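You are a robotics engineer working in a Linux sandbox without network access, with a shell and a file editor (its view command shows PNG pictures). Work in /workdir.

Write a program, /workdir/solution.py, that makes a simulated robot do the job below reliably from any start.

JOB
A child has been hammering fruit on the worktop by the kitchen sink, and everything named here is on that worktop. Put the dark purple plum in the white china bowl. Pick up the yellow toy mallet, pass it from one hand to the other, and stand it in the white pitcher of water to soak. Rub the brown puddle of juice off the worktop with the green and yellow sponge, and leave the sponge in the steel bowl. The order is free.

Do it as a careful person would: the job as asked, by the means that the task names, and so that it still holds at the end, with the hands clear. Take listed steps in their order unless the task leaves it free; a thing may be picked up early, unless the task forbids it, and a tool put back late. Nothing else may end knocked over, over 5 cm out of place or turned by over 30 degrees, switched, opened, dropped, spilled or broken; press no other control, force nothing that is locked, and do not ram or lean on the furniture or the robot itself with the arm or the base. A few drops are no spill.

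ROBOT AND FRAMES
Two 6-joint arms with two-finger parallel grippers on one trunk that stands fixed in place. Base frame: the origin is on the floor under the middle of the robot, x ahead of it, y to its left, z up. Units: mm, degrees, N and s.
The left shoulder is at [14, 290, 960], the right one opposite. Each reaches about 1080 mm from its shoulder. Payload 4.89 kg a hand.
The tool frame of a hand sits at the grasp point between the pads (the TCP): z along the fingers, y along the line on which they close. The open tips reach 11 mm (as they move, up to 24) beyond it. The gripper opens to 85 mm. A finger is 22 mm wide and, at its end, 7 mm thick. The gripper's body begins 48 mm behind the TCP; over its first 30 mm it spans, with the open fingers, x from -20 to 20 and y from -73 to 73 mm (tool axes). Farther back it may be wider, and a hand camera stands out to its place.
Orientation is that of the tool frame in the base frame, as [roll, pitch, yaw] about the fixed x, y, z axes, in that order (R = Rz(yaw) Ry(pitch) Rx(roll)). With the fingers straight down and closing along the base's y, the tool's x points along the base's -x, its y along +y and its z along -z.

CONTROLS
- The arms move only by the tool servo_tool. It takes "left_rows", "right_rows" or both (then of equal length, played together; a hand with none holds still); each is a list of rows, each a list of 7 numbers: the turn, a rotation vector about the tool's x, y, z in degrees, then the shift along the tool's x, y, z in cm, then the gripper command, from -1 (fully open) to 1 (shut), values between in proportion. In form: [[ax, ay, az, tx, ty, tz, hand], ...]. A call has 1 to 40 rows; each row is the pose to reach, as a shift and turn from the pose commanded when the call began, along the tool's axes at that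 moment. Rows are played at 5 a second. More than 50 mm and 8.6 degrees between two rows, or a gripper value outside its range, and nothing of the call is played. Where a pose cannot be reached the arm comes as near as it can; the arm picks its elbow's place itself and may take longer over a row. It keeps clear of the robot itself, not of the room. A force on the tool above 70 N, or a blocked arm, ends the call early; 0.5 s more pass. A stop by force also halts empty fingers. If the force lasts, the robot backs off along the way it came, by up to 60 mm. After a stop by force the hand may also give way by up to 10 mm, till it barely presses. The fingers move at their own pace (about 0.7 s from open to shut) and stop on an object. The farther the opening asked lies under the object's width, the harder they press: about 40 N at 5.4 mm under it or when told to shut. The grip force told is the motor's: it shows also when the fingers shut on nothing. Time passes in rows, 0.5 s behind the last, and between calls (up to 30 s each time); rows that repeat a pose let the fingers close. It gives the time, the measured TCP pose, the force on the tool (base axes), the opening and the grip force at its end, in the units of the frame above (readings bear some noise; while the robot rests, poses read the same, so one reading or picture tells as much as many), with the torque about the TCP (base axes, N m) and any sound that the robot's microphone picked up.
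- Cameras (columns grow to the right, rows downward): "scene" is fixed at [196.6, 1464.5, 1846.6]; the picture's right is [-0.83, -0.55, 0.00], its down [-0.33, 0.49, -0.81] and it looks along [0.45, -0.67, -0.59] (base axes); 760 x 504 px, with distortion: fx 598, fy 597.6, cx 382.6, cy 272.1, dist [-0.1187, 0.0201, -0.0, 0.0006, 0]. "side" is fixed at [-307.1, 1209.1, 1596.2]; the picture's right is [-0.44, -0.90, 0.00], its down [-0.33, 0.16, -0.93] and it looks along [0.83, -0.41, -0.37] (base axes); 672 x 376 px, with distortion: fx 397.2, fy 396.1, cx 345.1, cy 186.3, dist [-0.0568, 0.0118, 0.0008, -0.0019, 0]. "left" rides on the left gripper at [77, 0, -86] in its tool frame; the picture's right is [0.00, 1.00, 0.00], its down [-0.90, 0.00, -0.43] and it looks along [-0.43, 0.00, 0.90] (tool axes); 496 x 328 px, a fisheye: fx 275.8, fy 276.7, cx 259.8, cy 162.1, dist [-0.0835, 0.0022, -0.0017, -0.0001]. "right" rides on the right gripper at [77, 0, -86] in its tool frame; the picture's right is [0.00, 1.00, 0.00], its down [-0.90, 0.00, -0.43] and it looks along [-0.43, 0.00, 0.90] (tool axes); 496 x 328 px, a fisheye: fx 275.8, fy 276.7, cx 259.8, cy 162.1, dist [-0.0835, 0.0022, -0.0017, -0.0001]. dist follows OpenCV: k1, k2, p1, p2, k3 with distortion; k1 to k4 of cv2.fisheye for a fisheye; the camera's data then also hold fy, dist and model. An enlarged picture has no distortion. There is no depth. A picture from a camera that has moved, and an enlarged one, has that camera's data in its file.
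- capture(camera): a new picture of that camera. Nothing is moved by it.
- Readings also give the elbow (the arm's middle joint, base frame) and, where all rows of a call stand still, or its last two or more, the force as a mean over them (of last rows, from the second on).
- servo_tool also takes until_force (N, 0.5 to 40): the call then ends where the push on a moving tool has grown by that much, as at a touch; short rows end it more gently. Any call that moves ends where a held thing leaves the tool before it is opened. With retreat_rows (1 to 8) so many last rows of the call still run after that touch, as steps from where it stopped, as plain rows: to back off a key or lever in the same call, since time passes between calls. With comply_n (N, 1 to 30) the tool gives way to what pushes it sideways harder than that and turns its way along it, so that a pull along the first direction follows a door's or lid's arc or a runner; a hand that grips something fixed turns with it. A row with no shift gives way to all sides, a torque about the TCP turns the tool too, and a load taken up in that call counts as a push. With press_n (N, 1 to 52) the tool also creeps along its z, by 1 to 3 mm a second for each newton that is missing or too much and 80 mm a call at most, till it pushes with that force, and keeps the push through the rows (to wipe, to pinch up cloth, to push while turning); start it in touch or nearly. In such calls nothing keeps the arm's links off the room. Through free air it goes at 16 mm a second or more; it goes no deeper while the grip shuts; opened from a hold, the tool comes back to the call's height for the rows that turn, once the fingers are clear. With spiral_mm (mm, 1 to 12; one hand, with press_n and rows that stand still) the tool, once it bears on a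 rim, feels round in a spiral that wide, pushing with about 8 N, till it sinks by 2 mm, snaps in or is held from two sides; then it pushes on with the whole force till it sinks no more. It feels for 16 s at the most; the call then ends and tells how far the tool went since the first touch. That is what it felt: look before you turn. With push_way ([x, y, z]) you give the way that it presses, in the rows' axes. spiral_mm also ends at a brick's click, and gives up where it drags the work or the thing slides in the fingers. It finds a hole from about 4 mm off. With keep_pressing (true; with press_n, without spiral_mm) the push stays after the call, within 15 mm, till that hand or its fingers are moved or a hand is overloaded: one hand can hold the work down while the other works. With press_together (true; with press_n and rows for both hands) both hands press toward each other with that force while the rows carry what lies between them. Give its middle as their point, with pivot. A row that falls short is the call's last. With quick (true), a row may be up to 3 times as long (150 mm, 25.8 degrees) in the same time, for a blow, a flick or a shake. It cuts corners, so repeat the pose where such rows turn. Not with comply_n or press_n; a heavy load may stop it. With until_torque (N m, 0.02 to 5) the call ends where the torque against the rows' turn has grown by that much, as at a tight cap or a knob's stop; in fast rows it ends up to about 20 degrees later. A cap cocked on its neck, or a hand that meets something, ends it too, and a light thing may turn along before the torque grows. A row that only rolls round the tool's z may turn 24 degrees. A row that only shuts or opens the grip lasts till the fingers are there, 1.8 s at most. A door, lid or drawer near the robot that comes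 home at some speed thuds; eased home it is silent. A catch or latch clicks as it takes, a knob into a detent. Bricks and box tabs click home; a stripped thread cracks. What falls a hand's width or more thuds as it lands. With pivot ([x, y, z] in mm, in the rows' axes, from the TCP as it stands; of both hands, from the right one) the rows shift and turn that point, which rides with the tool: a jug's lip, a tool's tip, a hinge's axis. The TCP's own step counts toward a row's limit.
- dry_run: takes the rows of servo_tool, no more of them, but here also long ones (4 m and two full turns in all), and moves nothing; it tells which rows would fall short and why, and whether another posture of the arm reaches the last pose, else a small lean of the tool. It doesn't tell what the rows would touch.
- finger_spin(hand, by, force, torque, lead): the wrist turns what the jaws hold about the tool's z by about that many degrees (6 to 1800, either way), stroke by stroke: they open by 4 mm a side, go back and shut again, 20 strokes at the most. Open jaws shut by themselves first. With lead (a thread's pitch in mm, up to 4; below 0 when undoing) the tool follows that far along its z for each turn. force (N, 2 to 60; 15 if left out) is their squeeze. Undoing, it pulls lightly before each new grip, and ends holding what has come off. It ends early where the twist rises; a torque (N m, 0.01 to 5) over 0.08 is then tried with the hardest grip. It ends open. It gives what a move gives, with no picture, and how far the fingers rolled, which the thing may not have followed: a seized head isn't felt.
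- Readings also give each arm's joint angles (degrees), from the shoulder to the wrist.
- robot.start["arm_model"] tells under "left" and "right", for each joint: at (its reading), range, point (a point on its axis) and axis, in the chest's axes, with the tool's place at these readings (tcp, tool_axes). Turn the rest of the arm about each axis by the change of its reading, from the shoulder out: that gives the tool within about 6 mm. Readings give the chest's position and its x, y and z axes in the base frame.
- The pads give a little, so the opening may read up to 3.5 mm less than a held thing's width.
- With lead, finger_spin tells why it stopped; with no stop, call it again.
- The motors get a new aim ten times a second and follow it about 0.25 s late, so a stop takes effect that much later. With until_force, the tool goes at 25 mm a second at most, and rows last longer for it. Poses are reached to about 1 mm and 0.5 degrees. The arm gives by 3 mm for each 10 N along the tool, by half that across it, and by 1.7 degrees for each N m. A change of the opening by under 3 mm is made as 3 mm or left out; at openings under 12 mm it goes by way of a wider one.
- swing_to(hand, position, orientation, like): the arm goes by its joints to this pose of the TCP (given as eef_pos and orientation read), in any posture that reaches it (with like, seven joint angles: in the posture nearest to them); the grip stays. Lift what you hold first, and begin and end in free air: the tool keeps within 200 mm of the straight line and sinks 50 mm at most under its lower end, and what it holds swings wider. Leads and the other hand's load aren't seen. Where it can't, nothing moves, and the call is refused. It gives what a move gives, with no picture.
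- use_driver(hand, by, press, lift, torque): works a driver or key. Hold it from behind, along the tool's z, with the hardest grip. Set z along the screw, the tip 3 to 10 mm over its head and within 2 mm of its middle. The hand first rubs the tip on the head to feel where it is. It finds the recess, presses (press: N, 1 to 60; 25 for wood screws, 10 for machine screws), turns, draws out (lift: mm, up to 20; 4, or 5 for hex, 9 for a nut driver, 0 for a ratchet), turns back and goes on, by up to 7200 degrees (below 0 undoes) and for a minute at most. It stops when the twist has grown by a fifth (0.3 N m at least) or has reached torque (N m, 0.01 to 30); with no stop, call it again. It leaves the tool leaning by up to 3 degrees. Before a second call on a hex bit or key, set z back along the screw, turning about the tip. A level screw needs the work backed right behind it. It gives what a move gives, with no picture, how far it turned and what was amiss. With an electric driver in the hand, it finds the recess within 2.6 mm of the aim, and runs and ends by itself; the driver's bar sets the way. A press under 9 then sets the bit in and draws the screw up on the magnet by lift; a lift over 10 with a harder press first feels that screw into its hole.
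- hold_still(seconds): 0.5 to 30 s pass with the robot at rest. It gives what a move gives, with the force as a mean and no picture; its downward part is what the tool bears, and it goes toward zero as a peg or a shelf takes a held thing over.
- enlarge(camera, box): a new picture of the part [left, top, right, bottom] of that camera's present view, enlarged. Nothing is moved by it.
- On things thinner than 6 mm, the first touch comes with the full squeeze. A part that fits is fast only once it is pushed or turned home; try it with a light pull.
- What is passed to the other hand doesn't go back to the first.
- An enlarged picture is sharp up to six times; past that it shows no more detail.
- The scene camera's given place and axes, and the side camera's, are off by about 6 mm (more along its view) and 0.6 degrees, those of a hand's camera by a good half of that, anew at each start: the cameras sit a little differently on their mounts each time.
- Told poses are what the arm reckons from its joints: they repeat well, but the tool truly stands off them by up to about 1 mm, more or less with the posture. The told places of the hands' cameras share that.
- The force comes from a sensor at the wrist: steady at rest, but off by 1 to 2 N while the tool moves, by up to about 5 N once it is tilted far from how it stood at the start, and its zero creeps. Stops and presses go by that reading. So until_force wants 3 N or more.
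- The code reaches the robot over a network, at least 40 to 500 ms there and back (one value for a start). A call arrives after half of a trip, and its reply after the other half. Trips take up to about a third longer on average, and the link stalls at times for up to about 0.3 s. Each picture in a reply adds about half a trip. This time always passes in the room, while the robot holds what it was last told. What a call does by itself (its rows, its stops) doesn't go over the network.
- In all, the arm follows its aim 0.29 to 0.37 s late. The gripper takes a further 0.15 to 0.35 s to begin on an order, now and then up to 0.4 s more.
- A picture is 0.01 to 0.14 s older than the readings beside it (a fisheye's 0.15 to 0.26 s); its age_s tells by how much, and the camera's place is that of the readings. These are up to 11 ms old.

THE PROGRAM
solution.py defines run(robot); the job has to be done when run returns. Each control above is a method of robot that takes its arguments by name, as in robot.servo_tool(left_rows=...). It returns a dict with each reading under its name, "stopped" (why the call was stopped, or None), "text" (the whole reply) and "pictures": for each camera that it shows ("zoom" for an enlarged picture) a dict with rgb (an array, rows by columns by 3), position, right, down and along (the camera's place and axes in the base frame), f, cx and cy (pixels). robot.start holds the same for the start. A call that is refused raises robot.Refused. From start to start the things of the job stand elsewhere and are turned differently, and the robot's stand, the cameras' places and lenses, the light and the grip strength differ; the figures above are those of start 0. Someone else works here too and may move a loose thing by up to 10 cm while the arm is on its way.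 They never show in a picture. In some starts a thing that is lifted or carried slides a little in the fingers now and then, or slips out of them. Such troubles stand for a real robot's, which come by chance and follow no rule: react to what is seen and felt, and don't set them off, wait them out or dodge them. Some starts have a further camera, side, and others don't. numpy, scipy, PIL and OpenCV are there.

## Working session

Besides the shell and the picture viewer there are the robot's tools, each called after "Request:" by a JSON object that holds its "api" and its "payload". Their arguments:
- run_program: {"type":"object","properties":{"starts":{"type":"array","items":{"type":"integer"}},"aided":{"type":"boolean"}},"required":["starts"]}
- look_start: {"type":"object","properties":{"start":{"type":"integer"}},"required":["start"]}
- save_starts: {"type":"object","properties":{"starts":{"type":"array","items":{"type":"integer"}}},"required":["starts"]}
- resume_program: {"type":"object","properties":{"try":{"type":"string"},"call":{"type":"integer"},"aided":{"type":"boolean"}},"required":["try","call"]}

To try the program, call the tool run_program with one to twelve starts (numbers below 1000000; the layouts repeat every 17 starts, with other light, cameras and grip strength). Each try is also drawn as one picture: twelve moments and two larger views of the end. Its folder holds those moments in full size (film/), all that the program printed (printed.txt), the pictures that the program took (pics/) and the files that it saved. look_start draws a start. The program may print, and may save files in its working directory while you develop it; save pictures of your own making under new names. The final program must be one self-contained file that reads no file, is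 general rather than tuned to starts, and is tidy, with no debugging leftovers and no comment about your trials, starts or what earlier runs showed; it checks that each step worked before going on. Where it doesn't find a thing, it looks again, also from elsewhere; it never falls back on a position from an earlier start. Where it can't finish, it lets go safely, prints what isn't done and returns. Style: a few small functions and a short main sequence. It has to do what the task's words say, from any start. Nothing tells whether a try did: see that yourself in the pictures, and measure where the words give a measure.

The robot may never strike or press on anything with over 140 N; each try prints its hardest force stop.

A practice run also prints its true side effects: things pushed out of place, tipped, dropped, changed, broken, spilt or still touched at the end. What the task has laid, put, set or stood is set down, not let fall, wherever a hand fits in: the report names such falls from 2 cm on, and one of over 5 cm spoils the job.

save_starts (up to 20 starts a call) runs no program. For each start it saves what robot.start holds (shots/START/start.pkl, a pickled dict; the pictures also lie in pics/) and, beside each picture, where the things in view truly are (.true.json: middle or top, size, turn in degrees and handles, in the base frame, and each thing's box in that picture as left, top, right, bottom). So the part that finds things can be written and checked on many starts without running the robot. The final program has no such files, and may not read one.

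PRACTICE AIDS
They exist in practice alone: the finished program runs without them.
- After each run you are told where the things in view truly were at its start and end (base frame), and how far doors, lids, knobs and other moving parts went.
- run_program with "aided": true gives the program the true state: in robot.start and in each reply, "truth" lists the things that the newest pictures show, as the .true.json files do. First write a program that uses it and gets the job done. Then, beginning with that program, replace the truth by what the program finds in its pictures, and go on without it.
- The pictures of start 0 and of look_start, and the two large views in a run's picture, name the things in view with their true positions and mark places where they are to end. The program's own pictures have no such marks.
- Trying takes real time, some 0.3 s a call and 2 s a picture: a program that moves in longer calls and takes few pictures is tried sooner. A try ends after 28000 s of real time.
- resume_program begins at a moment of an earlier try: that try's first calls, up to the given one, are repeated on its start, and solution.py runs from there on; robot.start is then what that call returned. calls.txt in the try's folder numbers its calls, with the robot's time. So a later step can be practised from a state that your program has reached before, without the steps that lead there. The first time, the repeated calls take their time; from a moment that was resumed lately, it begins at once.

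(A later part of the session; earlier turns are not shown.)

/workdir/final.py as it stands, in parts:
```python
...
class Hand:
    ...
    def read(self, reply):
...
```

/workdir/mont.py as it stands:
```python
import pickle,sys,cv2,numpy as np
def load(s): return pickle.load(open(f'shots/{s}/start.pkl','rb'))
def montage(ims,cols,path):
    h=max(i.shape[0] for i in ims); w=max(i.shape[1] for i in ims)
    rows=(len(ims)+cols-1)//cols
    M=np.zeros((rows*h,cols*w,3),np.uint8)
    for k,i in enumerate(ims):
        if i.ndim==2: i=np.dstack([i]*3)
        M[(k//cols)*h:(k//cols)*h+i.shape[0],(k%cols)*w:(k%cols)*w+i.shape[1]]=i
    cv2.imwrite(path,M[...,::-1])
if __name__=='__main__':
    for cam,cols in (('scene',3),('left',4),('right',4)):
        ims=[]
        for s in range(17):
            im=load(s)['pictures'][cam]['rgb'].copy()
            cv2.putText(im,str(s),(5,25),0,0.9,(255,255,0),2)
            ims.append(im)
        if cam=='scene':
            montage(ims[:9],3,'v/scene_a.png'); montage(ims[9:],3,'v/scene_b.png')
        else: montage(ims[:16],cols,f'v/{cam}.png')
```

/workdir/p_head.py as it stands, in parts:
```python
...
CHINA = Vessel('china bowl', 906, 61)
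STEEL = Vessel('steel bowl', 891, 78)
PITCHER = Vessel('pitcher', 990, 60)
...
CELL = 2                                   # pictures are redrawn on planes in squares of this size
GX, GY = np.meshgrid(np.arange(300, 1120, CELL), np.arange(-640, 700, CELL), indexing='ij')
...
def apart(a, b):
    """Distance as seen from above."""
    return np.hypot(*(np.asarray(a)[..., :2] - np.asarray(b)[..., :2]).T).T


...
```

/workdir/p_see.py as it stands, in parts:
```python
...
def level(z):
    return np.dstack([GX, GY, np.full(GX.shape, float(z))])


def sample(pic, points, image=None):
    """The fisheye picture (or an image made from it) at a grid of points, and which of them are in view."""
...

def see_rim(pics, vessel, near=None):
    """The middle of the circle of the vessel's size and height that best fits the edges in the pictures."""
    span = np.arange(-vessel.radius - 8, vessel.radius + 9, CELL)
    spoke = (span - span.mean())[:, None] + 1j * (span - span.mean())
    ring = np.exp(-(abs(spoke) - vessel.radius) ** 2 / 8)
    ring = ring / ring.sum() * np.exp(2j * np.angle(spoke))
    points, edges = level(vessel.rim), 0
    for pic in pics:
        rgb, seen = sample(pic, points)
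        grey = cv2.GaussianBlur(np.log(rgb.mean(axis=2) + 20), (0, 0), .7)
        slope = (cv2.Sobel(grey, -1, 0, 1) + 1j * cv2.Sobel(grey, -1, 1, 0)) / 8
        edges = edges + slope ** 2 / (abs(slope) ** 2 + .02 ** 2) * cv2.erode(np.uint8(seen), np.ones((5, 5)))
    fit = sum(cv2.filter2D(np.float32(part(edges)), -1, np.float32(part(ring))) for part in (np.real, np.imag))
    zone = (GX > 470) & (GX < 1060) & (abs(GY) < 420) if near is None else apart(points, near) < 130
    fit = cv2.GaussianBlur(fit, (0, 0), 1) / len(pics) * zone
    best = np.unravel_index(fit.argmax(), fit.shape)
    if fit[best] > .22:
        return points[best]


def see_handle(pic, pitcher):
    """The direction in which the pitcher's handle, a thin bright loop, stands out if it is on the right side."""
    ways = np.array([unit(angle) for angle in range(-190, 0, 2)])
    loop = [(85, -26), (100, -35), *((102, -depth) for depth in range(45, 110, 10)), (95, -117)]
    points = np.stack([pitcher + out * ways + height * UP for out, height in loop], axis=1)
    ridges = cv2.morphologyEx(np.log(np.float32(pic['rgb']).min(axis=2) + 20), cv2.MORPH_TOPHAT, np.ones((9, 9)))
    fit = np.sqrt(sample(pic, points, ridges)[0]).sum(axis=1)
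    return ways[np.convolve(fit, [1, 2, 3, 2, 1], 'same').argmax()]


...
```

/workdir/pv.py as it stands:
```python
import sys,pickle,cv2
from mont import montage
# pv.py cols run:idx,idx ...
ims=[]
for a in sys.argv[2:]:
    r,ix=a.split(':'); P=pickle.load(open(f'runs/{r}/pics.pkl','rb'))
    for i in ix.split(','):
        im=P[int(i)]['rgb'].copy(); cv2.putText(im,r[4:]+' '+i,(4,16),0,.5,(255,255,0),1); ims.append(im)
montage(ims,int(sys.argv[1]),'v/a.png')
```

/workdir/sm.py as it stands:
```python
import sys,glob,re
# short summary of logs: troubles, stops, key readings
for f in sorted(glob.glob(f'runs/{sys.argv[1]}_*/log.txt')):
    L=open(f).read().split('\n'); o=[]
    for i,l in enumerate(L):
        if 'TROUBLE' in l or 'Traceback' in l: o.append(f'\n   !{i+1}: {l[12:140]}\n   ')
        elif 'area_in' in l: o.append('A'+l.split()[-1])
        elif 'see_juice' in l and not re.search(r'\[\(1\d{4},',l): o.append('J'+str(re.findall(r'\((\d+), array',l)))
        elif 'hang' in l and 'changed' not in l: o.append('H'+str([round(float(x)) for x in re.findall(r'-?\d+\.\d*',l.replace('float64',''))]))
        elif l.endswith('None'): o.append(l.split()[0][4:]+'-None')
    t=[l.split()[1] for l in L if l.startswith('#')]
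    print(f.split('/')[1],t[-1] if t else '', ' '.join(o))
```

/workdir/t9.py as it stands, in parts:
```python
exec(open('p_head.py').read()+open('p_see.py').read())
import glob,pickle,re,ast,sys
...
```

Request:
{"api": "run_program", "payload": {"starts": [50,42,40,34,35,38,44,48], "aided": true}}

```text
start 50: the program ran to its end; ended at 596 s after 246 calls; force stops 0; side effects: none; picture: runs/014_start50/film.png
truly, at the start (base frame, mm): plum middle [590.0, 253.0, 840.0], turned 5.0 degrees; sugar bowl middle [730.0, 100.0, 863.0], turned -102.0 degrees; toy mallet middle [602.0, -242.0, 832.0], turned 15.0 degrees; white pitcher middle [880.0, -87.0, 905.0], turned 26.0 degrees; appliance stand middle [870.0, 1085.0, 1087.0], turned -90.0 degrees; sponge middle [907.0, -227.0, 836.0]; steel bowl middle [986.0, 109.0, 856.0], turned 83.0 degrees
truly, at the end (base frame, mm): plum middle [738.0, 88.0, 843.0], turned -5.0 degrees; sugar bowl middle [731.0, 100.0, 863.0], turned -100.0 degrees; toy mallet middle [849.0, -34.0, 1020.0], turned 75.0 degrees; white pitcher middle [880.0, -87.0, 905.0], turned 26.0 degrees; appliance stand middle [870.0, 1085.0, 1087.0], turned -90.0 degrees; sponge middle [658.0, -8.0, 836.0]; steel bowl middle [986.0, 109.0, 856.0], turned 83.0 degrees
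truly, parts that move: dishwasher program dial turns from 0 (shut) to 240 (open) degrees: 0 at the start, 0 to 0 on the way, 0 at the end; sink cupboard right door turns from 0 (shut) to 100 (open) degrees: 0 at the start, 0 to 0 on the way, 0 at the end; hob left ring key slides from 0 (shut) to 2 (open) mm: -0 at the start, -0 to -0 on the way, -0 at the end; hob left minus key slides from 0 (shut) to 2 (open) mm: -0 at the start, -0 to -0 on the way, -0 at the end; hob left plus key slides from 0 (shut) to 2 (open) mm: -0 at the start, -0 to -0 on the way, -0 at the end; dishwasher door turns from 0 (shut) to 88 (open) degrees: -0 at the start, -0 to -0 on the way, -0 at the end; dishwasher power button slides from 0 (shut) to 2 (open) mm: -0 at the start, -0 to -0 on the way, -0 at the end
trouble: a thing is not where it was
trouble: the left hand cannot reach [1038. -182. 1050.]
trouble: a thing is not where it was
trouble: the left hand cannot reach [1038. -184. 1050.]
trouble: a thing is not where it was
trouble: the left hand cannot reach [1036. -182. 1050.]
trouble: a thing is not where it was
trouble: the left hand cannot reach [1040. -182. 1050.]
trouble: a thing is not where it was
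trouble: the left hand cannot reach [1018.  -30. 1050.]
trouble: a thing is not where it was
trouble: the left hand cannot reach [1038. -184. 1050.]
trouble: a thing is not where it was
trouble: the left hand cannot reach [1038. -184. 1050.]
trouble: the left hand cannot reach [1018.  -30. 1050.]
trouble: the left hand cannot reach [1018.  -30. 1050.]
Not done: sponge in the steel bowl (the left hand cannot reach [1018.  -30. 1050.])

start 42: the program ran to its end; ended at 354 s after 164 calls; force stops 0; side effects: none; picture: runs/014_start42/film.png
truly, at the start (base frame, mm): plum middle [506.0, 281.0, 840.0], turned 154.0 degrees; sugar bowl middle [675.0, 187.0, 863.0], turned 96.0 degrees; toy mallet middle [556.0, -228.0, 832.0], turned -29.0 degrees; white pitcher middle [734.0, -25.0, 905.0], turned 162.0 degrees; appliance stand middle [820.0, 1135.0, 1087.0], turned -90.0 degrees; sponge middle [845.0, -179.0, 836.0]; steel bowl middle [867.0, 195.0, 856.0], turned 175.0 degrees
truly, at the end (base frame, mm): plum middle [676.0, 187.0, 844.0], turned 134.0 degrees; sugar bowl middle [675.0, 187.0, 863.0], turned 95.0 degrees; toy mallet middle [655.0, 22.0, 1020.0], turned 134.0 degrees; white pitcher middle [734.0, -25.0, 905.0], turned 161.0 degrees; appliance stand middle [820.0, 1135.0, 1087.0], turned -90.0 degrees; sponge middle [869.0, 193.0, 859.0]; steel bowl middle [867.0, 195.0, 856.0], turned 175.0 degrees
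truly, parts that move: dishwasher program dial turns from 0 (shut) to 240 (open) degrees: 0 at the start, 0 to 0 on the way, 0 at the end; dishwasher power button slides from 0 (shut) to 2 (open) mm: -0 at the start, -0 to -0 on the way, -0 at the end; sink cupboard right door turns from 0 (shut) to 100 (open) degrees: 0 at the start, 0 to 0 on the way, 0 at the end; hob left ring key slides from 0 (shut) to 2 (open) mm: -0 at the start, -0 to -0 on the way, -0 at the end; hob left minus key slides from 0 (shut) to 2 (open) mm: -0 at the start, -0 to -0 on the way, -0 at the end; hob left plus key slides from 0 (shut) to 2 (open) mm: -0 at the start, -0 to -0 on the way, -0 at the end; dishwasher door turns from 0 (shut) to 88 (open) degrees: -0 at the start, -0 to -0 on the way, -0 at the end; tap spout turns from 0 (shut) to 60 (open) degrees: 0 at the start, 0 to 0 on the way, 0 at the end
trouble: the right hand lost what it held
trouble: the right hand lost what it held

start 40: the program ran to its end; ended at 282 s after 131 calls; force stops 0; side effects: none; picture: runs/014_start40/film.png
truly, at the start (base frame, mm): plum middle [647.0, -10.0, 840.0], turned 112.0 degrees; sugar bowl middle [682.0, 123.0, 863.0], turned -95.0 degrees; toy mallet middle [585.0, -219.0, 832.0], turned 78.0 degrees; white pitcher middle [931.0, -75.0, 905.0], turned 88.0 degrees; appliance stand middle [820.0, 1085.0, 1087.0], turned -90.0 degrees; sponge middle [914.0, -213.0, 836.0]; steel bowl middle [890.0, 130.0, 856.0], turned -90.0 degrees
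truly, at the end (base frame, mm): plum middle [673.0, 115.0, 843.0], turned 58.0 degrees; sugar bowl middle [682.0, 123.0, 863.0], turned -96.0 degrees; toy mallet middle [879.0, -9.0, 1021.0], turned 105.0 degrees; white pitcher middle [931.0, -75.0, 905.0], turned 88.0 degrees; appliance stand middle [820.0, 1085.0, 1087.0], turned -90.0 degrees; sponge middle [891.0, 131.0, 858.0]; steel bowl middle [890.0, 130.0, 856.0], turned -90.0 degrees
truly, parts that move: dishwasher program dial turns from 0 (shut) to 240 (open) degrees: 0 at the start, 0 to 0 on the way, 0 at the end; hob left ring key slides from 0 (shut) to 2 (open) mm: -0 at the start, -0 to -0 on the way, -0 at the end; hob left minus key slides from 0 (shut) to 2 (open) mm: -0 at the start, -0 to -0 on the way, -0 at the end; tap lever turns from 0 (shut) to 40 (open) degrees: 0 at the start, 0 to 0 on the way, 0 at the end; tap spout turns from 0 (shut) to 60 (open) degrees: 0 at the start, 0 to 0 on the way, 0 at the end; dishwasher door turns from 0 (shut) to 88 (open) degrees: -0 at the start, -0 to -0 on the way, -0 at the end; dishwasher power button slides from 0 (shut) to 2 (open) mm: -0 at the start, -0 to -0 on the way, -0 at the end
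trouble: a thing is not where it was

start 34: the program ran to its end; ended at 291 s after 134 calls; force stops 0; side effects: none; picture: runs/014_start34/film.png
truly, at the start (base frame, mm): plum middle [555.0, 375.0, 840.0], turned -40.0 degrees; sugar bowl middle [665.0, 170.0, 863.0], turned 96.0 degrees; toy mallet middle [585.0, -138.0, 832.0], turned -117.0 degrees; white pitcher middle [855.0, -20.0, 905.0], turned 107.0 degrees; appliance stand middle [820.0, 1135.0, 1087.0], turned -90.0 degrees; sponge middle [808.0, -215.0, 836.0]; steel bowl middle [941.0, 200.0, 856.0], turned 89.0 degrees
truly, at the end (base frame, mm): plum middle [663.0, 156.0, 844.0], turned -63.0 degrees; sugar bowl middle [665.0, 170.0, 863.0], turned 95.0 degrees; toy mallet middle [795.0, 42.0, 1020.0], turned 79.0 degrees; white pitcher middle [855.0, -20.0, 905.0], turned 107.0 degrees; appliance stand middle [820.0, 1135.0, 1087.0], turned -90.0 degrees; sponge middle [945.0, 197.0, 858.0]; steel bowl middle [941.0, 200.0, 856.0], turned 89.0 degrees
truly, parts that move: tap spout turns from 0 (shut) to 60 (open) degrees: 0 at the start, 0 to 0 on the way, 0 at the end; sink cupboard right door turns from 0 (shut) to 100 (open) degrees: 0 at the start, 0 to 0 on the way, 0 at the end; dishwasher program dial turns from 0 (shut) to 240 (open) degrees: 0 at the start, 0 to 0 on the way, 0 at the end; hob left ring key slides from 0 (shut) to 2 (open) mm: -0 at the start, -0 to -0 on the way, -0 at the end; hob left minus key slides from 0 (shut) to 2 (open) mm: -0 at the start, -0 to -0 on the way, -0 at the end; hob left plus key slides from 0 (shut) to 2 (open) mm: -0 at the start, -0 to -0 on the way, -0 at the end; dishwasher door turns from 0 (shut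) to 88 (open) degrees: -0 at the start, -0 to -0 on the way, -0 at the end; tap lever turns from 0 (shut) to 40 (open) degrees: 0 at the start, 0 to 0 on the way, 0 at the end

start 35: the program ran to its end; ended at 325 s after 149 calls; force stops 0; side effects: none; picture: runs/014_start35/film.png
truly, at the start (base frame, mm): plum middle [546.0, 145.0, 840.0], turned 101.0 degrees; sugar bowl middle [668.0, 176.0, 863.0], turned -93.0 degrees; toy mallet middle [597.0, -211.0, 832.0], turned -12.0 degrees; white pitcher middle [831.0, -16.0, 905.0], turned -57.0 degrees; appliance stand middle [820.0, 1135.0, 1087.0], turned -90.0 degrees; sponge middle [909.0, -192.0, 836.0]; steel bowl middle [934.0, 198.0, 856.0], turned 172.0 degrees
truly, at the end (base frame, mm): plum middle [681.0, 181.0, 843.0], turned 79.0 degrees; sugar bowl middle [668.0, 176.0, 863.0], turned -93.0 degrees; toy mallet middle [786.0, 3.0, 1021.0], turned 92.0 degrees; white pitcher middle [831.0, -17.0, 905.0], turned -57.0 degrees; appliance stand middle [820.0, 1135.0, 1087.0], turned -90.0 degrees; sponge middle [938.0, 196.0, 858.0]; steel bowl middle [934.0, 198.0, 856.0], turned 172.0 degrees
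truly, parts that move: dishwasher program dial turns from 0 (shut) to 240 (open) degrees: 0 at the start, 0 to 0 on the way, 0 at the end; hob left ring key slides from 0 (shut) to 2 (open) mm: -0 at the start, -0 to -0 on the way, -0 at the end; hob left minus key slides from 0 (shut) to 2 (open) mm: -0 at the start, -0 to -0 on the way, -0 at the end; hob left plus key slides from 0 (shut) to 2 (open) mm: -0 at the start, -0 to -0 on the way, -0 at the end; dishwasher door turns from 0 (shut) to 88 (open) degrees: -0 at the start, -0 to -0 on the way, -0 at the end; tap lever turns from 0 (shut) to 40 (open) degrees: 0 at the start, 0 to 0 on the way, 0 at the end; tap spout turns from 0 (shut) to 60 (open) degrees: 0 at the start, 0 to 0 on the way, 0 at the end; dishwasher power button slides from 0 (shut) to 2 (open) mm: -0 at the start, -0 to -0 on the way, -0 at the end
trouble: the right hand lost what it held
trouble: the right hand lost what it held

start 38: the program ran to its end; ended at 505 s after 189 calls; force stops 0; side effects: none; picture: runs/014_start38/film.png
truly, at the start (base frame, mm): plum middle [678.0, 18.0, 840.0], turned 4.0 degrees; sugar bowl middle [680.0, 150.0, 863.0], turned -102.0 degrees; toy mallet middle [594.0, -89.0, 832.0], turned -88.0 degrees; white pitcher middle [857.0, -27.0, 905.0], turned 62.0 degrees; appliance stand middle [820.0, 1135.0, 1087.0], turned -90.0 degrees; sponge middle [906.0, -190.0, 836.0]; steel bowl middle [849.0, 195.0, 856.0], turned -177.0 degrees
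truly, at the end (base frame, mm): plum middle [680.0, 148.0, 843.0], turned 164.0 degrees; sugar bowl middle [680.0, 150.0, 863.0], turned -101.0 degrees; toy mallet middle [807.0, 14.0, 1021.0], turned -120.0 degrees; white pitcher middle [857.0, -27.0, 905.0], turned 62.0 degrees; appliance stand middle [820.0, 1135.0, 1087.0], turned -90.0 degrees; sponge middle [855.0, 196.0, 859.0]; steel bowl middle [849.0, 195.0, 856.0], turned -177.0 degrees
truly, parts that move: dishwasher program dial turns from 0 (shut) to 240 (open) degrees: 0 at the start, 0 to 0 on the way, 0 at the end; hob left ring key slides from 0 (shut) to 2 (open) mm: -0 at the start, -0 to -0 on the way, -0 at the end; hob left minus key slides from 0 (shut) to 2 (open) mm: -0 at the start, -0 to -0 on the way, -0 at the end; hob left plus key slides from 0 (shut) to 2 (open) mm: -0 at the start, -0 to -0 on the way, -0 at the end; dishwasher door turns from 0 (shut) to 88 (open) degrees: -0 at the start, -0 to -0 on the way, -0 at the end; tap spout turns from 0 (shut) to 60 (open) degrees: 0 at the start, 0 to 0 on the way, 0 at the end; tap lever turns from 0 (shut) to 40 (open) degrees: 0 at the start, 0 to 0 on the way, 0 at the end; dishwasher power button slides from 0 (shut) to 2 (open) mm: -0 at the start, -0 to -0 on the way, -0 at the end
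trouble: the left hand lost what it held
trouble: the mallet is not seen in the right hand
trouble: the mallet is not seen in the left hand

start 44: the program ran to its end; ended at 250 s after 115 calls; force stops 0; side effects: none; picture: runs/014_start44/film.png
truly, at the start (base frame, mm): plum middle [556.0, 370.0, 840.0], turned -65.0 degrees; sugar bowl middle [680.0, 200.0, 863.0], turned -102.0 degrees; toy mallet middle [562.0, -183.0, 832.0], turned 18.0 degrees; white pitcher middle [861.0, 45.0, 905.0], turned -5.0 degrees; appliance stand middle [820.0, 1185.0, 1087.0], turned -90.0 degrees; sponge middle [800.0, -98.0, 836.0]; steel bowl middle [890.0, 230.0, 856.0], turned -90.0 degrees
truly, at the end (base frame, mm): plum middle [683.0, 205.0, 844.0], turned -81.0 degrees; sugar bowl middle [680.0, 200.0, 863.0], turned -101.0 degrees; toy mallet middle [820.0, 73.0, 1020.0], turned 168.0 degrees; white pitcher middle [861.0, 45.0, 905.0], turned -5.0 degrees; appliance stand middle [820.0, 1185.0, 1087.0], turned -90.0 degrees; sponge middle [893.0, 233.0, 858.0]; steel bowl middle [890.0, 230.0, 856.0], turned -90.0 degrees
truly, parts that move: dishwasher power button slides from 0 (shut) to 2 (open) mm: -0 at the start, -0 to -0 on the way, -0 at the end; dishwasher program dial turns from 0 (shut) to 240 (open) degrees: 0 at the start, 0 to 0 on the way, 0 at the end; sink cupboard right door turns from 0 (shut) to 100 (open) degrees: 0 at the start, 0 to 0 on the way, 0 at the end; hob left ring key slides from 0 (shut) to 2 (open) mm: -0 at the start, -0 to -0 on the way, -0 at the end; hob left minus key slides from 0 (shut) to 2 (open) mm: -0 at the start, -0 to -0 on the way, -0 at the end; hob left plus key slides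 from 0 (shut) to 2 (open) mm: -0 at the start, -0 to -0 on the way, -0 at the end; dishwasher door turns from 0 (shut) to 88 (open) degrees: -0 at the start, -0 to -0 on the way, -0 at the end; tap lever turns from 0 (shut) to 40 (open) degrees: 0 at the start, 0 to 0 on the way, 0 at the end

start 48: the program ran to its end; ended at 731 s after 307 calls; force stops 0; side effects: none; picture: runs/014_start48/film.png
truly, at the start (base frame, mm): plum middle [573.0, 173.0, 840.0], turned 106.0 degrees; sugar bowl middle [725.0, 146.0, 863.0], turned -63.0 degrees; toy mallet middle [601.0, -365.0, 832.0], turned -25.0 degrees; white pitcher middle [838.0, -89.0, 905.0], turned 31.0 degrees; appliance stand middle [870.0, 1085.0, 1087.0], turned -90.0 degrees; sponge middle [761.0, -248.0, 836.0]; steel bowl middle [907.0, 150.0, 856.0], turned 1.0 degrees
truly, at the end (base frame, mm): plum middle [738.0, 140.0, 844.0], turned 76.0 degrees; sugar bowl middle [726.0, 146.0, 863.0], turned -62.0 degrees; toy mallet middle [807.0, -29.0, 1020.0], turned 73.0 degrees; white pitcher middle [838.0, -89.0, 905.0], turned 31.0 degrees; appliance stand middle [870.0, 1085.0, 1087.0], turned -90.0 degrees; sponge middle [620.0, 0.0, 836.0]; steel bowl middle [907.0, 150.0, 856.0], turned 1.0 degrees
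truly, parts that move: dishwasher program dial turns from 0 (shut) to 240 (open) degrees: 0 at the start, 0 to 0 on the way, 0 at the end; hob left ring key slides from 0 (shut) to 2 (open) mm: -0 at the start, -0 to -0 on the way, -0 at the end; hob left minus key slides from 0 (shut) to 2 (open) mm: -0 at the start, -0 to -0 on the way, -0 at the end; hob left plus key slides from 0 (shut) to 2 (open) mm: -0 at the start, -0 to -0 on the way, -0 at the end; dishwasher door turns from 0 (shut) to 88 (open) degrees: -0 at the start, -0 to -0 on the way, -0 at the end; dishwasher power button slides from 0 (shut) to 2 (open) mm: -0 at the start, -0 to -0 on the way, -0 at the end
trouble: the left hand cannot reach [1024.  -98. 1050.]
trouble: the left hand cannot reach [1024.  -98. 1050.]
trouble: the left hand cannot reach [1018.  -92. 1050.]
trouble: the left hand cannot reach [1018.  -92. 1050.]
trouble: the left hand cannot reach [1020.  -98. 1050.]
trouble: the left hand cannot reach [1020.  -98. 1050.]
trouble: the left hand cannot reach [1020.  -96. 1050.]
trouble: the left hand cannot reach [1020.  -96. 1050.]
trouble: the left hand cannot reach [1022.  -98. 1050.]
trouble: the left hand cannot reach [1022.  -98. 1050.]
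trouble: the left hand cannot reach [1022.  -98. 1050.]
trouble: the left hand cannot reach [1022.  -98. 1050.]
trouble: the steel bowl is not where it was
trouble: the steel bowl is not where it was
trouble: the left hand cannot reach [1016.  -90. 1050.]
trouble: the left hand cannot reach [1016.  -90. 1050.]
Not done: sponge in the steel bowl (the left hand cannot reach [1016.  -90. 1050.])
```

```bash
cd /workdir; python3 sm.py 014 | cut -c1-260 | grep -v "cannot reach"| head -70; grep -n "steel bowl" runs/014_start50/log.txt | head -12;  grep -n "steel bowl" runs/014_start48/log.txt | head -8; python3 pv.py 3 014_start50:0,1 014_start48:0,1 014_start38:0,1
```

```text
014_start34 291.0 A696 A0 J[] A0 A6132 J[] H[116, 0, 8, 90] H[229, 0, 81, 71] H[229, 0, 79, 73] A2000 J[]
014_start35 324.6 A844 
   !64: the right hand lost what it held
    
   !105: the right hand lost what it held
    A0 J[] A4 A6368 J[] H[122, 0, 17, 89] H[231, 0, 76, 70] H[229, 0, 79, 70] A1708 J[]
014_start38 503.7 
   !30: the left hand lost what it held
    A704 A0 J[] A12 A5716 J[] mallet-None 
   !172: the mallet is not seen in the right hand
    J[] H[124, 0, 8, 90] mallet-None 
   !219: the mallet is not seen in the left hand
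    A0 J[] H[192, 0, 85, 71] H[194, 0, 85, 70] A1804 J[]
014_start40 281.8 A632 sponge-None 
   !69: a thing is not where it was
    A0 A0 J[] A0 A5812 J[] H[119, 0, 16, 89] H[225, 0, 76, 73] H[224, 0, 77, 72] A1876 J[]
014_start42 353.7 A992 
   !64: the right hand lost what it held
    A0 J[] A36 A6892 J[] 
   !203: the right hand lost what it held
    J[] H[114, 0, 14, 91] H[235, 0, 80, 71] H[235, 0, 79, 72] A1972 J[]
014_start44 249.1 A940 A0 J[] A0 A6164 J[] H[120, 0, 21, 90] H[222, 0, 80, 72] H[222, 0, 82, 72] A1712 J[]
014_start48 729.9 A812 A0 J[] 
    
    J[] 
    
    J[] 
    
    J[] 
    
    J[] 
    
    J[] 
    
    J[] rim-None 
   !332: the steel bowl is not where it was
    rim-None 
   !344: the steel bowl is not where it was
    J[] 
    
    J[] H[114, 0, 16, 89] H[227, 0, 82, 72] H[228, 0, 80, 71] A2024 J[]
014_start50 595.1 A720 A0 sponge-None 
   !117: a thing is not where it was
    
    sponge-None 
   !142: a thing is not where it was
    
    sponge-None 
   !167: a thing is not where it was
    
    sponge-None 
   !192: a thing is not where it was
    
    sponge-None 
   !217: a thing is not where it was
    
    sponge-None 
   !251: a thing is not where it was
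    
    sponge-None 
   !276: a thing is not where it was
    
    J[] 
    
    J[] H[108, 0, 14, 90] H[238, 0, 85, 73] H[238, 0, 82, 73] A1964 J[]
6:     see_rim steel bowl [1038. -182.  891.]
40:     see_rim steel bowl [1038. -184.  891.]
48:     see_rim steel bowl [1038. -184.  891.]
74:     see_rim steel bowl [1038. -182.  891.]
82:     see_rim steel bowl [1038. -182.  891.]
130:     see_rim steel bowl [1038. -184.  891.]
155:     see_rim steel bowl [1036. -182.  891.]
180:     see_rim steel bowl [1040. -182.  891.]
205:     see_rim steel bowl [1018.  -30.  891.]
229:     see_rim steel bowl [1038. -184.  891.]
264:     see_rim steel bowl [1038. -184.  891.]
289:     see_rim steel bowl [1018.  -30.  891.]
6:     see_rim steel bowl [972. -22. 891.]
40:     see_rim steel bowl [742. 148. 891.]
48:     see_rim steel bowl [972. -24. 891.]
56:     see_rim steel bowl [972. -24. 891.]
103:     see_rim steel bowl [1024.  -98.  891.]
123:     see_rim steel bowl [972. -22. 891.]
141:     see_rim steel bowl [1018.  -92.  891.]
161:     see_rim steel bowl [972. -22. 891.]
```

View /workdir/v/a.png

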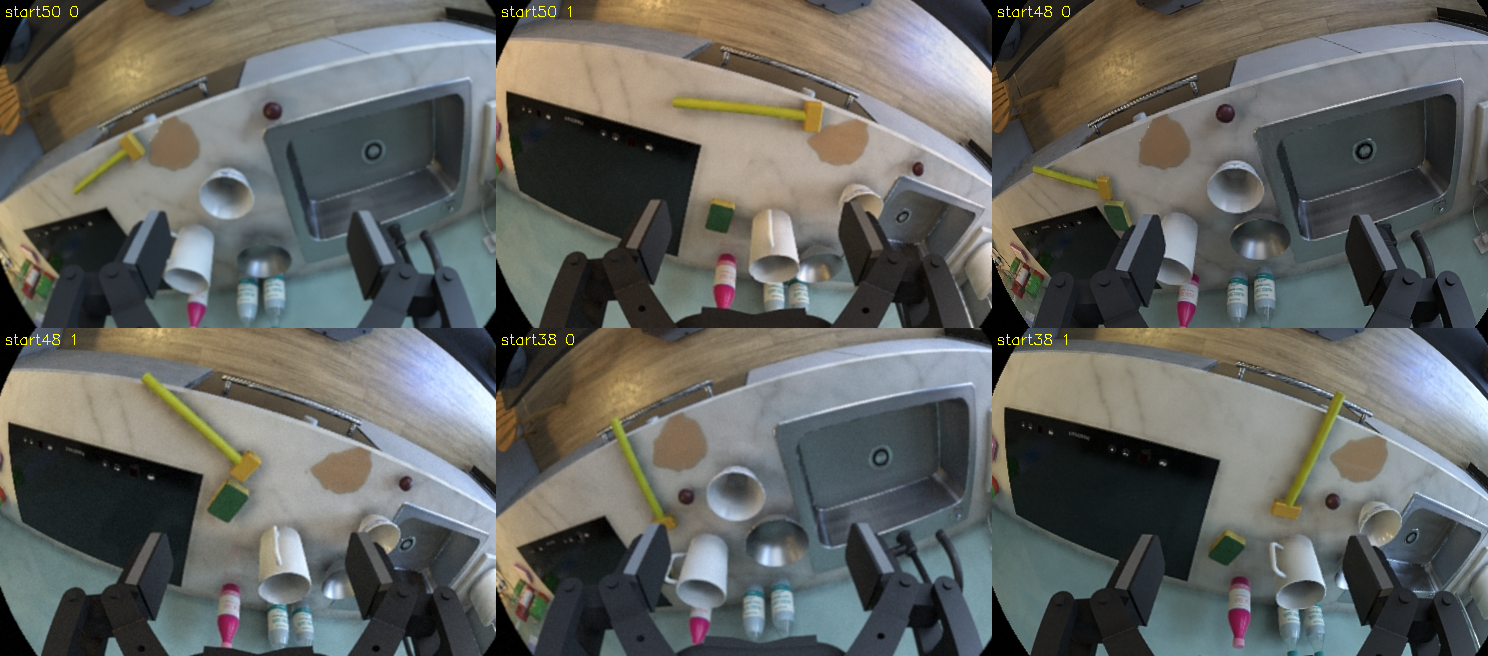

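```bash
cd /workdir && python3 - <<'E'
s=open('p_see.py').read()
a=s.index('def see_rim'); b=s.index('def see_handle')
s=s[:a]+'''def rim_edges(pic, vessel, rims):
    """The edges at the height of the vessel's rim, as doubled angles, without those of the other vessels' mouths."""
    points, eye = level(vessel.rim), pic['position']
    rgb, seen = sample(pic, points)
    for other in rims.keys() - {vessel}:
        seen &= apart(eye + (points - eye) * (other.rim - eye[2]) / (vessel.rim - eye[2]), rims[other]) > other.radius + 6
    grey = cv2.GaussianBlur(np.log(rgb.mean(axis=2) + 20), (0, 0), .7)
    slope = (cv2.Sobel(grey, -1, 0, 1) + 1j * cv2.Sobel(grey, -1, 1, 0)) / 8
    return slope ** 2 / (abs(slope) ** 2 + .02 ** 2) * cv2.erode(np.uint8(seen), np.ones((5, 5)))


def see_rim(pics, vessel, rims):
    """The middle of the circle of the vessel's size and height that best fits the edges, near where it last stood."""
    span = np.arange(-vessel.radius - 8, vessel.radius + 9, CELL)
    spoke = (span - span.mean())[:, None] + 1j * (span - span.mean())
    ring = np.exp(-(abs(spoke) - vessel.radius) ** 2 / 8)
    ring = ring / ring.sum() * np.exp(2j * np.angle(spoke))
    points, edges = level(vessel.rim), np.mean([rim_edges(pic, vessel, rims) for pic in pics], axis=0)
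    fit = sum(cv2.filter2D(np.float32(part(edges)), -1, np.float32(part(ring))) for part in (np.real, np.imag))
    zone = apart(points, rims[vessel]) < 130 if vessel in rims else (GX > 470) & (GX < 1060) & (abs(GY) < 420)
    fit = cv2.GaussianBlur(fit, (0, 0), 1) * zone
    best = np.unravel_index(fit.argmax(), fit.shape)
    if fit[best] > .22:
        return points[best]


'''+s[b:]
open('p_see.py','w').write(s)
E
cat > ds.py <<'E'
import glob,pickle,re,ast,numpy as np
def logged(pattern):
    for run in sorted(glob.glob('runs/'+pattern+'_*')):
        P=pickle.load(open(run+'/pics.pkl','rb')); T={}; rows=[]
        L=open(run+'/log.txt').read().split('\n')
        for i,l in enumerate(L):
            m=re.match(r'  #\d+ pic (\d+) (\w+) (.*)',l)
            if not m: continue
            if '{' in m[3]: T={**T,**ast.literal_eval(m[3])}
            rows.append((int(m[1]),m[2],P[int(m[1])],T,L[i+1:i+4]))
        yield run[5:],rows
def firsts():
    for n,rows in logged('01[04-9]'): yield n,[rows[0][2],rows[1][2]],rows[1][3]
    for f in sorted(glob.glob('runs/00[56]_*/out.pkl')):
        out=pickle.load(open(f,'rb')); yield f[5:16],[out['Lover'][0],out['Rover'][0]],{k[-6:]:v['centre'] for k,v in out['mallet'][1].items()}
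E
cat > t7.py <<'E'
src=open('p_head.py').read()+open('p_see.py').read()
src=src.replace("""    if fit[best] > .22:
        return points[best]""","    return points[best],fit[best],(fit*(apart(points,points[best])>40)).max()")
exec(src)
from ds import *
N={PITCHER:'itcher',CHINA:'r bowl',STEEL:'l bowl'}
for n,pics,T in firsts():
    rims={}; o=[]
    for v in N:
        p,f,g=see_rim(pics,v,rims); rims[v]=p; o.append(f"{v.name[:2]} {apart(p,T[N[v]]):3.0f}/{f:.2f}/{g:.2f}")
    del rims[STEEL]; p,f,g=see_rim(pics[:1],STEEL,rims)
    print(n,*o,f"left only {apart(p,T[N[v]]):3.0f}/{f:.2f}/{g:.2f}")
E
python3 t7.py; sed -n 104,118p runs/014_start50/log.txt | cut -c1-200; sed -n 60,69p runs/014_start40/log.txt | cut -c1-200;  sed -n '22,31p;160,172p;205,219p' runs/014_start38/log.txt | cut -c1-200
```

```text
010_start23 pi  17/0.63/0.24 ch   5/0.48/0.28 st   4/0.42/0.21 left only   4/0.63/0.34
010_start25 pi  15/0.46/0.29 ch   5/0.60/0.26 st   3/0.38/0.21 left only   3/0.63/0.34
010_start26 pi  19/0.68/0.25 ch   2/0.71/0.29 st   3/0.35/0.22 left only   2/0.68/0.29
010_start33 pi   8/0.63/0.31 ch   6/0.48/0.30 st  12/0.39/0.21 left only  10/0.60/0.34
014_start34 pi  16/0.58/0.28 ch   4/0.68/0.30 st   6/0.37/0.21 left only   6/0.61/0.39
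014_start35 pi  18/0.56/0.26 ch  12/0.64/0.24 st  18/0.40/0.20 left only  18/0.55/0.31
014_start38 pi  22/0.51/0.29 ch   4/0.57/0.25 st   9/0.36/0.24 left only   9/0.59/0.37
014_start40 pi  21/0.71/0.25 ch   5/0.68/0.30 st   3/0.46/0.21 left only   3/0.62/0.30
014_start42 pi  25/0.37/0.25 ch   1/0.65/0.27 st   4/0.31/0.22 left only   6/0.59/0.29
014_start44 pi  24/0.52/0.25 ch   7/0.53/0.26 st   8/0.31/0.21 left only   8/0.63/0.39
014_start48 pi  24/0.37/0.32 ch   7/0.47/0.30 st  11/0.28/0.22 left only  13/0.55/0.39
014_start50 pi  16/0.49/0.26 ch   9/0.42/0.29 st   5/0.31/0.22 left only  13/0.55/0.40
005_start2/ pi  26/0.45/0.24 ch   1/0.74/0.31 st   2/0.48/0.23 left only   3/0.65/0.31
006_start10 pi  15/0.52/0.32 ch   6/0.61/0.29 st  10/0.45/0.21 left only   9/0.67/0.34
006_start14 pi  22/0.43/0.27 ch   4/0.72/0.29 st   2/0.41/0.22 left only   5/0.65/0.33
006_start16 pi  21/0.46/0.29 ch   4/0.68/0.33 st   4/0.50/0.23 left only   2/0.64/0.37
006_start4/ pi  22/0.41/0.31 ch   2/0.63/0.34 st   3/0.41/0.28 left only   4/0.63/0.38
006_start6/ pi  20/0.53/0.27 ch   4/0.74/0.29 st   3/0.43/0.24 left only   3/0.60/0.32
006_start8/ pi  22/0.60/0.30 ch   3/0.75/0.30 st   1/0.42/0.23 left only   4/0.64/0.33
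     area_in 0
#63 125.9 R n12 [ 480 -260 1050] o [ 180    5 -162] F [0.  0.1 0.5] gap 85.2 gf 0.1  
#64 129.2 R n12 [ 480 -259 1310] o [-180    5 -162] F [ 0.6 -0.5  0.3] gap 85.2 gf 0.1  
#65 132.4 L n12 [ 480  260 1050] o [180   5 162] F [ 0.1  0.1 -0.5] gap 78.3 gf 0.1  
#66 135.8 L n13 [ 614   -7 1050] o [-180    0 -180] F [-0.3  0.4 -0.6] gap 78.3 gf 0.0  
  #67 pic 20 left {'plum': [738.0, 88.0, 843.0], 'r bowl': [731.0, 100.0, 863.0], 'mallet': [633.0, -351.0, 832.0], 'itcher': [880.0, -87.0, 905.0], 'sponge': [658.0, -7.0, 836.0], 'l bowl': [986.0, 1
     see_sponge (array([663.,  -8., 852.]), 180.0)
#68 138.6 L n8 [ 643   -8 1050] o [180  25 180] F [ 1.9 -0.4  0.1] gap 78.3 gf 0.1  
  #69 pic 21 left {'plum': [738.0, 88.0, 843.0], 'r bowl': [731.0, 100.0, 863.0], 'mallet': [633.0, -351.0, 832.0], 'itcher': [880.0, -87.0, 905.0], 'sponge': [658.0, -7.0, 836.0], 'l bowl': [986.0, 1
     see_sponge (array([663.,  -8., 852.]), 180.0)
#70 141.4 L n8 [644  -8 895] o [180  25 180] F [ 1.5 -0.5 -0.1] gap 78.3 gf 0.1  
  #71 pic 22 left {'plum': [738.0, 88.0, 843.0], 'r bowl': [731.0, 100.0, 863.0], 'mallet': [633.0, -351.0, 832.0], 'itcher': [880.0, -87.0, 905.0], 'sponge': [658.0, -7.0, 836.0], 'l bowl': [986.0, 1
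     see_sponge None
!!! TROUBLE a thing is not where it was
#72 144.1 L n8 [ 644   -8 1051] o [180  25 180] F [ 1.8 -0.7 -1. ] gap 78.3 gf 0.0  
     see_juice [(13944, array([486., -80.]), array([618.,  68.]))]
     see_sponge (array([ 907.5, -211. ,  852. ]), 9.090276718139648)
#31 52.9 R n12 [ 480 -260 1050] o [-180    5 -162] F [-0.2  0.8  0.6] gap 78.4 gf 0.1  
#32 57.1 R n17 [ 889 -214 1049] o [-180   25 -171] F [-0.4  0.6  1.1] gap 78.4 gf 0.1  
  #33 pic 13 right {'plum': [673.0, 115.0, 843.0], 'r bowl': [682.0, 123.0, 863.0], 'mallet': [585.0, -219.0, 832.0], 'itcher': [931.0, -75.0, 905.0], 'sponge': [914.0, -213.0, 836.0], 'l bowl': [890.
     see_sponge (array([ 913.6, -212.9,  852. ]), 9.462321281433105)
#34 59.8 R n8 [ 894 -216  895] o [-180   25 -171] F [-0.5  0.7  1. ] gap 78.4 gf 0.1  
  #35 pic 14 right {'plum': [673.0, 115.0, 843.0], 'r bowl': [682.0, 123.0, 863.0], 'mallet': [585.0, -219.0, 832.0], 'itcher': [931.0, -75.0, 905.0], 'sponge': [914.0, -213.0, 836.0], 'l bowl': [890.
     see_sponge None
!!! TROUBLE a thing is not where it was
#13 28.0 L n9 [ 676   15 1051] o [-180    0 -120] F [-0.2  0.1 -1.2] gap 39.6 gf 1.4  
#14 33.0 L n20 [ 676  152 1049] o [-180    0  157] F [ 0.2 -0.2 -0.5] gap 38.9 gf 0.8  
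  #15 pic 4 left {'plum': [680.0, 150.0, 1035.0], 'r bowl': [680.0, 150.0, 863.0], 'mallet': [594.0, -89.0, 832.0], 'itcher': [857.0, -27.0, 905.0], 'sponge': [906.0, -190.0, 836.0], 'l bowl': [849.0,
     see_rim china bowl [676. 156. 906.]
#16 35.8 L n6 [676 156 951] o [180   0 156] F [ 0.1 -0.2 -0.3] gap 38.9 gf 1.3  
  #17 pic 5 left {'plum': [680.0, 154.0, 937.0], 'r bowl': [680.0, 150.0, 863.0], 'mallet': [594.0, -89.0, 832.0], 'itcher': [857.0, -27.0, 905.0], 'sponge': [906.0, -190.0, 836.0], 'l bowl': [849.0, 
     see_rim china bowl [678. 156. 906.]
#18 40.7 L n5 until_force=3 [676 156 878] o [180   0 156] F [-0.2 -0.4  0.5] gap 38.9 gf 0.6  
!!! TROUBLE the left hand lost what it held
#19 43.3 L n8 [ 675  157 1050] o [180   0 156] F [-0.3  0.  -0.7] gap 38.9 gf 1.3  
#102 258.6 R n8 [ 570 -217  895] o [180   0  90] F [-0.2  0.  -0.2] gap 60.1 gf 0.1  
  #103 pic 30 right {'plum': [680.0, 148.0, 843.0], 'r bowl': [680.0, 150.0, 863.0], 'mallet': [579.0, -295.0, 832.0], 'itcher': [857.0, -27.0, 905.0], 'sponge': [855.0, 196.0, 859.0], 'l bowl': [849.
     see_mallet (array([ 570.1, -152.3,  834. ]), array([0., 1., 0.]))
#104 261.0 R n4 [ 570 -252  888] o [180   0  90] F [-0.3  0.1 -0.5] gap 60.1 gf 0.0  
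#105 264.0 R n4 until_force=4 [ 570 -252  847] o [180   0  90] F [0.1 0.4 0.1] gap 60.1 gf 0.0  
#106 266.2 R n3 [ 570 -252  847] o [180   0  90] F [0.  0.5 0.4] gap 24.1 gf 20.9  
#107 269.2 R n10 [ 571 -252 1049] o [-180    0   90] F [-1.   0.5 -1.1] gap 24.1 gf 20.9  
#108 275.7 R n28 [ 590 -150 1050] o [ 180    0 -150] F [ 0.2 -0.6 -0.9] gap 24.1 gf 20.9  
#109 281.1 R n22 [ 590 -100 1120] o [140  90 170] F [-2.3 -1.6 -1.7] gap 23.8 gf 20.5  
#110 284.8 L n14 [ 421   70 1300] o [-180   50  135] F [-3.1  1.7 -0.1] gap 85.1 gf 0.1  
  #111 pic 31 left {'plum': [680.0, 148.0, 843.0], 'r bowl': [680.0, 150.0, 863.0], 'mallet': [598.0, -85.0, 989.0], 'itcher': [857.0, -27.0, 905.0], 'sponge': [855.0, 196.0, 859.0], 'l bowl': [849.0,
     see_mallet None
!!! TROUBLE the mallet is not seen in the right hand
#135 360.2 L n14 [ 420   70 1299] o [-180   50  135] F [-3.2  1.4  0.5] gap 85.1 gf 0.1  
  #136 pic 37 left {'plum': [680.0, 148.0, 843.0], 'r bowl': [680.0, 150.0, 863.0], 'mallet': [590.0, -100.0, 1151.0], 'itcher': [857.0, -27.0, 905.0], 'sponge': [855.0, 196.0, 859.0], 'l bowl': [849.
     see_mallet (array([597.7, -95.1, 995.6]), array([-0., -0., -1.]))
     hang (array([124.4,   0. ,   8.3]), np.float64(90.24058007794572))
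#137 363.6 L n9 [ 550  -48 1268] o [-180   72  136] F [-4.1  1.1 -0.2] gap 85.1 gf 0.0  
#138 367.6 L n5 until_force=5 [ 596  -92 1247] o [-180   72  136] F [-4.3  1.   0.2] gap 85.1 gf 0.0  
#139 370.5 L n3 [ 596  -92 1247] o [-180   72  136] F [-4.2  1.3  0.2] gap 23.8 gf 20.1  
#140 373.3 R n3 [ 590 -100 1120] o [-24  90   6] F [-2.5 -1.2 -0.2] gap 70.0 gf 0.1  
#141 375.7 R n7 [ 477 -165 1120] o [-25  90   6] F [-1.8 -1.2 -0.2] gap 70.0 gf 0.1  
#142 378.7 L n10 [ 734   62 1287] o [179  72 151] F [-3.4  1.1 -0.9] gap 23.8 gf 19.7  
#143 382.5 R n14 [ 774 -168 1166] o [ 180   46 -118] F [-1.  -0.2  0. ] gap 84.8 gf 0.1  
  #144 pic 38 right {'plum': [680.0, 148.0, 843.0], 'r bowl': [680.0, 150.0, 863.0], 'mallet': [731.0, 55.0, 1190.0], 'itcher': [857.0, -27.0, 905.0], 'sponge': [855.0, 196.0, 859.0], 'l bowl': [849.0
     see_rim pitcher [868.  -8. 990.]
     see_mallet None
!!! TROUBLE the mallet is not seen in the left hand
```

```bash
cd /workdir && grep -h -m1 "L n3 .* gap \(3[89]\|4[0-2]\)" runs/01[04]_*/log.txt | sed 's/.*gap/gap/'; sed -n '172,181p;219,262p' runs/014_start38/log.txt | grep -v "see_rim\|see_han\|see_juice" | sed "s/{.*'mallet': \(\[[^]]*\]\).*/mallet \1/" | cut -c1-150; python3 pv.py 3 014_start50:21,22 014_start40:14 014_start38:31,38,37
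```

```text
gap 38.9 gf 1.3  
gap 40.4 gf 6.1  
gap 40.8 gf 4.3  
gap 40.3 gf 4.7  
gap 39.5 gf 7.1  
gap 40.8 gf 5.8  
gap 39.6 gf 2.3  
gap 38.8 gf 1.3  
gap 41.2 gf 4.6  
gap 40.5 gf 3.9  
gap 40.8 gf 6.3  
gap 40.5 gf 3.9  
!!! TROUBLE the mallet is not seen in the right hand
#112 289.1 L n14 [ 480  260 1311] o [180   5 162] F [-0.9 -0.2  0. ] gap 85.1 gf 0.0  
#113 296.9 R n34 [ 570 -252 1050] o [180   0  90] F [ 0.1  0.6 -1. ] gap 24.1 gf 20.9  
#114 299.9 R n9 [ 571 -252  872] o [180   0  90] F [-0.1 -0.2  0.7] gap 24.1 gf 20.5  
#115 301.9 R n4 until_force=3 [ 570 -252  855] o [180   0  90] F [0.6 0.7 0.8] gap 24.1 gf 20.6 stopped in row 2 (right hand): the force on the tool c
#116 304.4 R n3 [ 570 -252  855] o [180   0  90] F [-0.1  0.5 -0.2] gap 85.1 gf 0.1  
#117 307.2 R n9 [ 570 -251 1050] o [180   0  90] F [-0.6 -0.1 -0.2] gap 85.1 gf 0.2  
#118 313.4 R n26 [ 480 -260 1050] o [-180    5 -162] F [0.3 0.6 0. ] gap 85.1 gf 0.0  
#119 316.8 R n12 [ 480 -260 1310] o [-180    5 -162] F [-0.1  0.5 -0.2] gap 85.1 gf 0.1  
  #120 pic 32 left mallet [576.0, -167.0, 854.0]
!!! TROUBLE the mallet is not seen in the left hand
#145 387.1 R n15 [ 480 -260 1050] o [-180    5 -162] F [ 0.   0.1 -0.4] gap 84.8 gf 0.0  
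#146 390.6 R n12 [ 480 -260 1310] o [ 180    5 -162] F [-0.2  1.5 -0.5] gap 84.8 gf 0.1  
#147 396.8 L n26 [ 550  -81 1050] o [180 -18  90] F [0.8 0.2 0.1] gap 23.8 gf 19.8  
#148 399.6 L n9 [550 -80 877] o [180 -18  90] F [0.4 0.2 0.2] gap 23.8 gf 20.0  
#149 402.1 L n4 until_force=3 [550 -80 846] o [-180  -18   90] F [0.2 0.7 1.4] gap 23.8 gf 20.3 stopped in row 3 (left hand): the force on the tool ch
#150 404.5 L n3 [550 -80 846] o [-180  -18   90] F [0.4 0.4 0.8] gap 85.1 gf 0.0  
#151 407.5 L n10 [ 550  -80 1050] o [-180  -18   90] F [ 0.6  0.  -0.1] gap 85.1 gf 0.0  
#152 412.2 L n19 [ 480  259 1311] o [180   5 162] F [-0.7  0.5  0.5] gap 85.1 gf 0.0  
#153 416.2 R n15 [ 782 -171 1165] o [-180   46 -118] F [-1.4 -0.4  0.2] gap 84.8 gf 0.1  
  #154 pic 39 right mallet [538.0, 16.0, 832.0]
     area_in 0
#155 420.9 R n15 [ 480 -261 1050] o [-180    5 -162] F [ 0.2  0.6 -0.6] gap 84.8 gf 0.2  
#156 424.3 R n12 [ 480 -260 1310] o [ 180    5 -162] F [ 0.   0.5 -1.1] gap 84.8 gf 0.1  
  #157 pic 40 left mallet [538.0, 16.0, 832.0]
  #158 pic 41 right mallet [538.0, 16.0, 832.0]
     see_mallet (array([551.9, 157. , 834. ]), array([0., 1., 0.]))
#159 429.3 L n12 [ 481  259 1050] o [180   5 162] F [-0.7  0.3  0.7] gap 60.1 gf 0.0  
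#160 434.1 L n19 [ 548   31 1050] o [180 -18  88] F [0.6 0.3 0.4] gap 60.1 gf 0.1  
  #161 pic 42 left mallet [538.0, 16.0, 832.0]
     see_mallet (array([547.9, 166.9, 834. ]), array([0., 1., 0.]))
#162 437.3 L n8 [548  40 895] o [-180  -18   90] F [ 0.4 -0.3  1.2] gap 60.1 gf 0.1  
  #163 pic 43 left mallet [538.0, 16.0, 832.0]
     see_mallet (array([548.6, 159.8, 834. ]), array([0., 1., 0.]))
#164 439.8 L n5 [546 -36 888] o [180 -18  90] F [0.2 0.4 0.3] gap 60.1 gf 0.0  
#165 442.9 L n4 until_force=4 [547 -35 847] o [180 -18  90] F [0.4 0.2 0.6] gap 60.1 gf 0.0  
#166 445.1 L n3 [547 -35 847] o [180 -18  90] F [0.3 0.4 1. ] gap 24.1 gf 18.9  
#167 448.7 L n12 [ 548  -35 1110] o [-180  -18   89] F [ 0.4  0.1 -0.7] gap 24.1 gf 19.2  
#168 453.3 L n18 [ 560   60 1200] o [180  30 145] F [-2.2  1.2 -0.5] gap 24.1 gf 19.3  
#169 456.6 L n12 [ 736   62 1229] o [180  72 152] F [-3.6  1.5 -1.2] gap 24.1 gf 19.2  
#170 460.6 R n15 [ 774 -166 1166] o [-180   46 -118] F [-1.3 -0.5 -0.2] gap 84.8 gf 0.0  
  #171 pic 44 right mallet [746.0, 46.0, 1179.0]
     see_mallet (array([ 755. ,   52.6, 1019.9]), array([ 0., -0., -1.]))
     hang (array([192.5,   0. ,  84.7]), np.float64(70.73223319210466))
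#172 463.6 L n7 [ 851   -2 1244] o [-180   71  152] F [-3.4  2.  -0.8] gap 23.8 gf 18.6  
#173 465.2 R n3 [ 779 -173 1165] o [-180   46 -118] F [-1.3 -0.3 -0.3] gap 84.8 gf 0.1  
  #174 pic 45 right mallet [858.0, -17.0, 1191.0]
```

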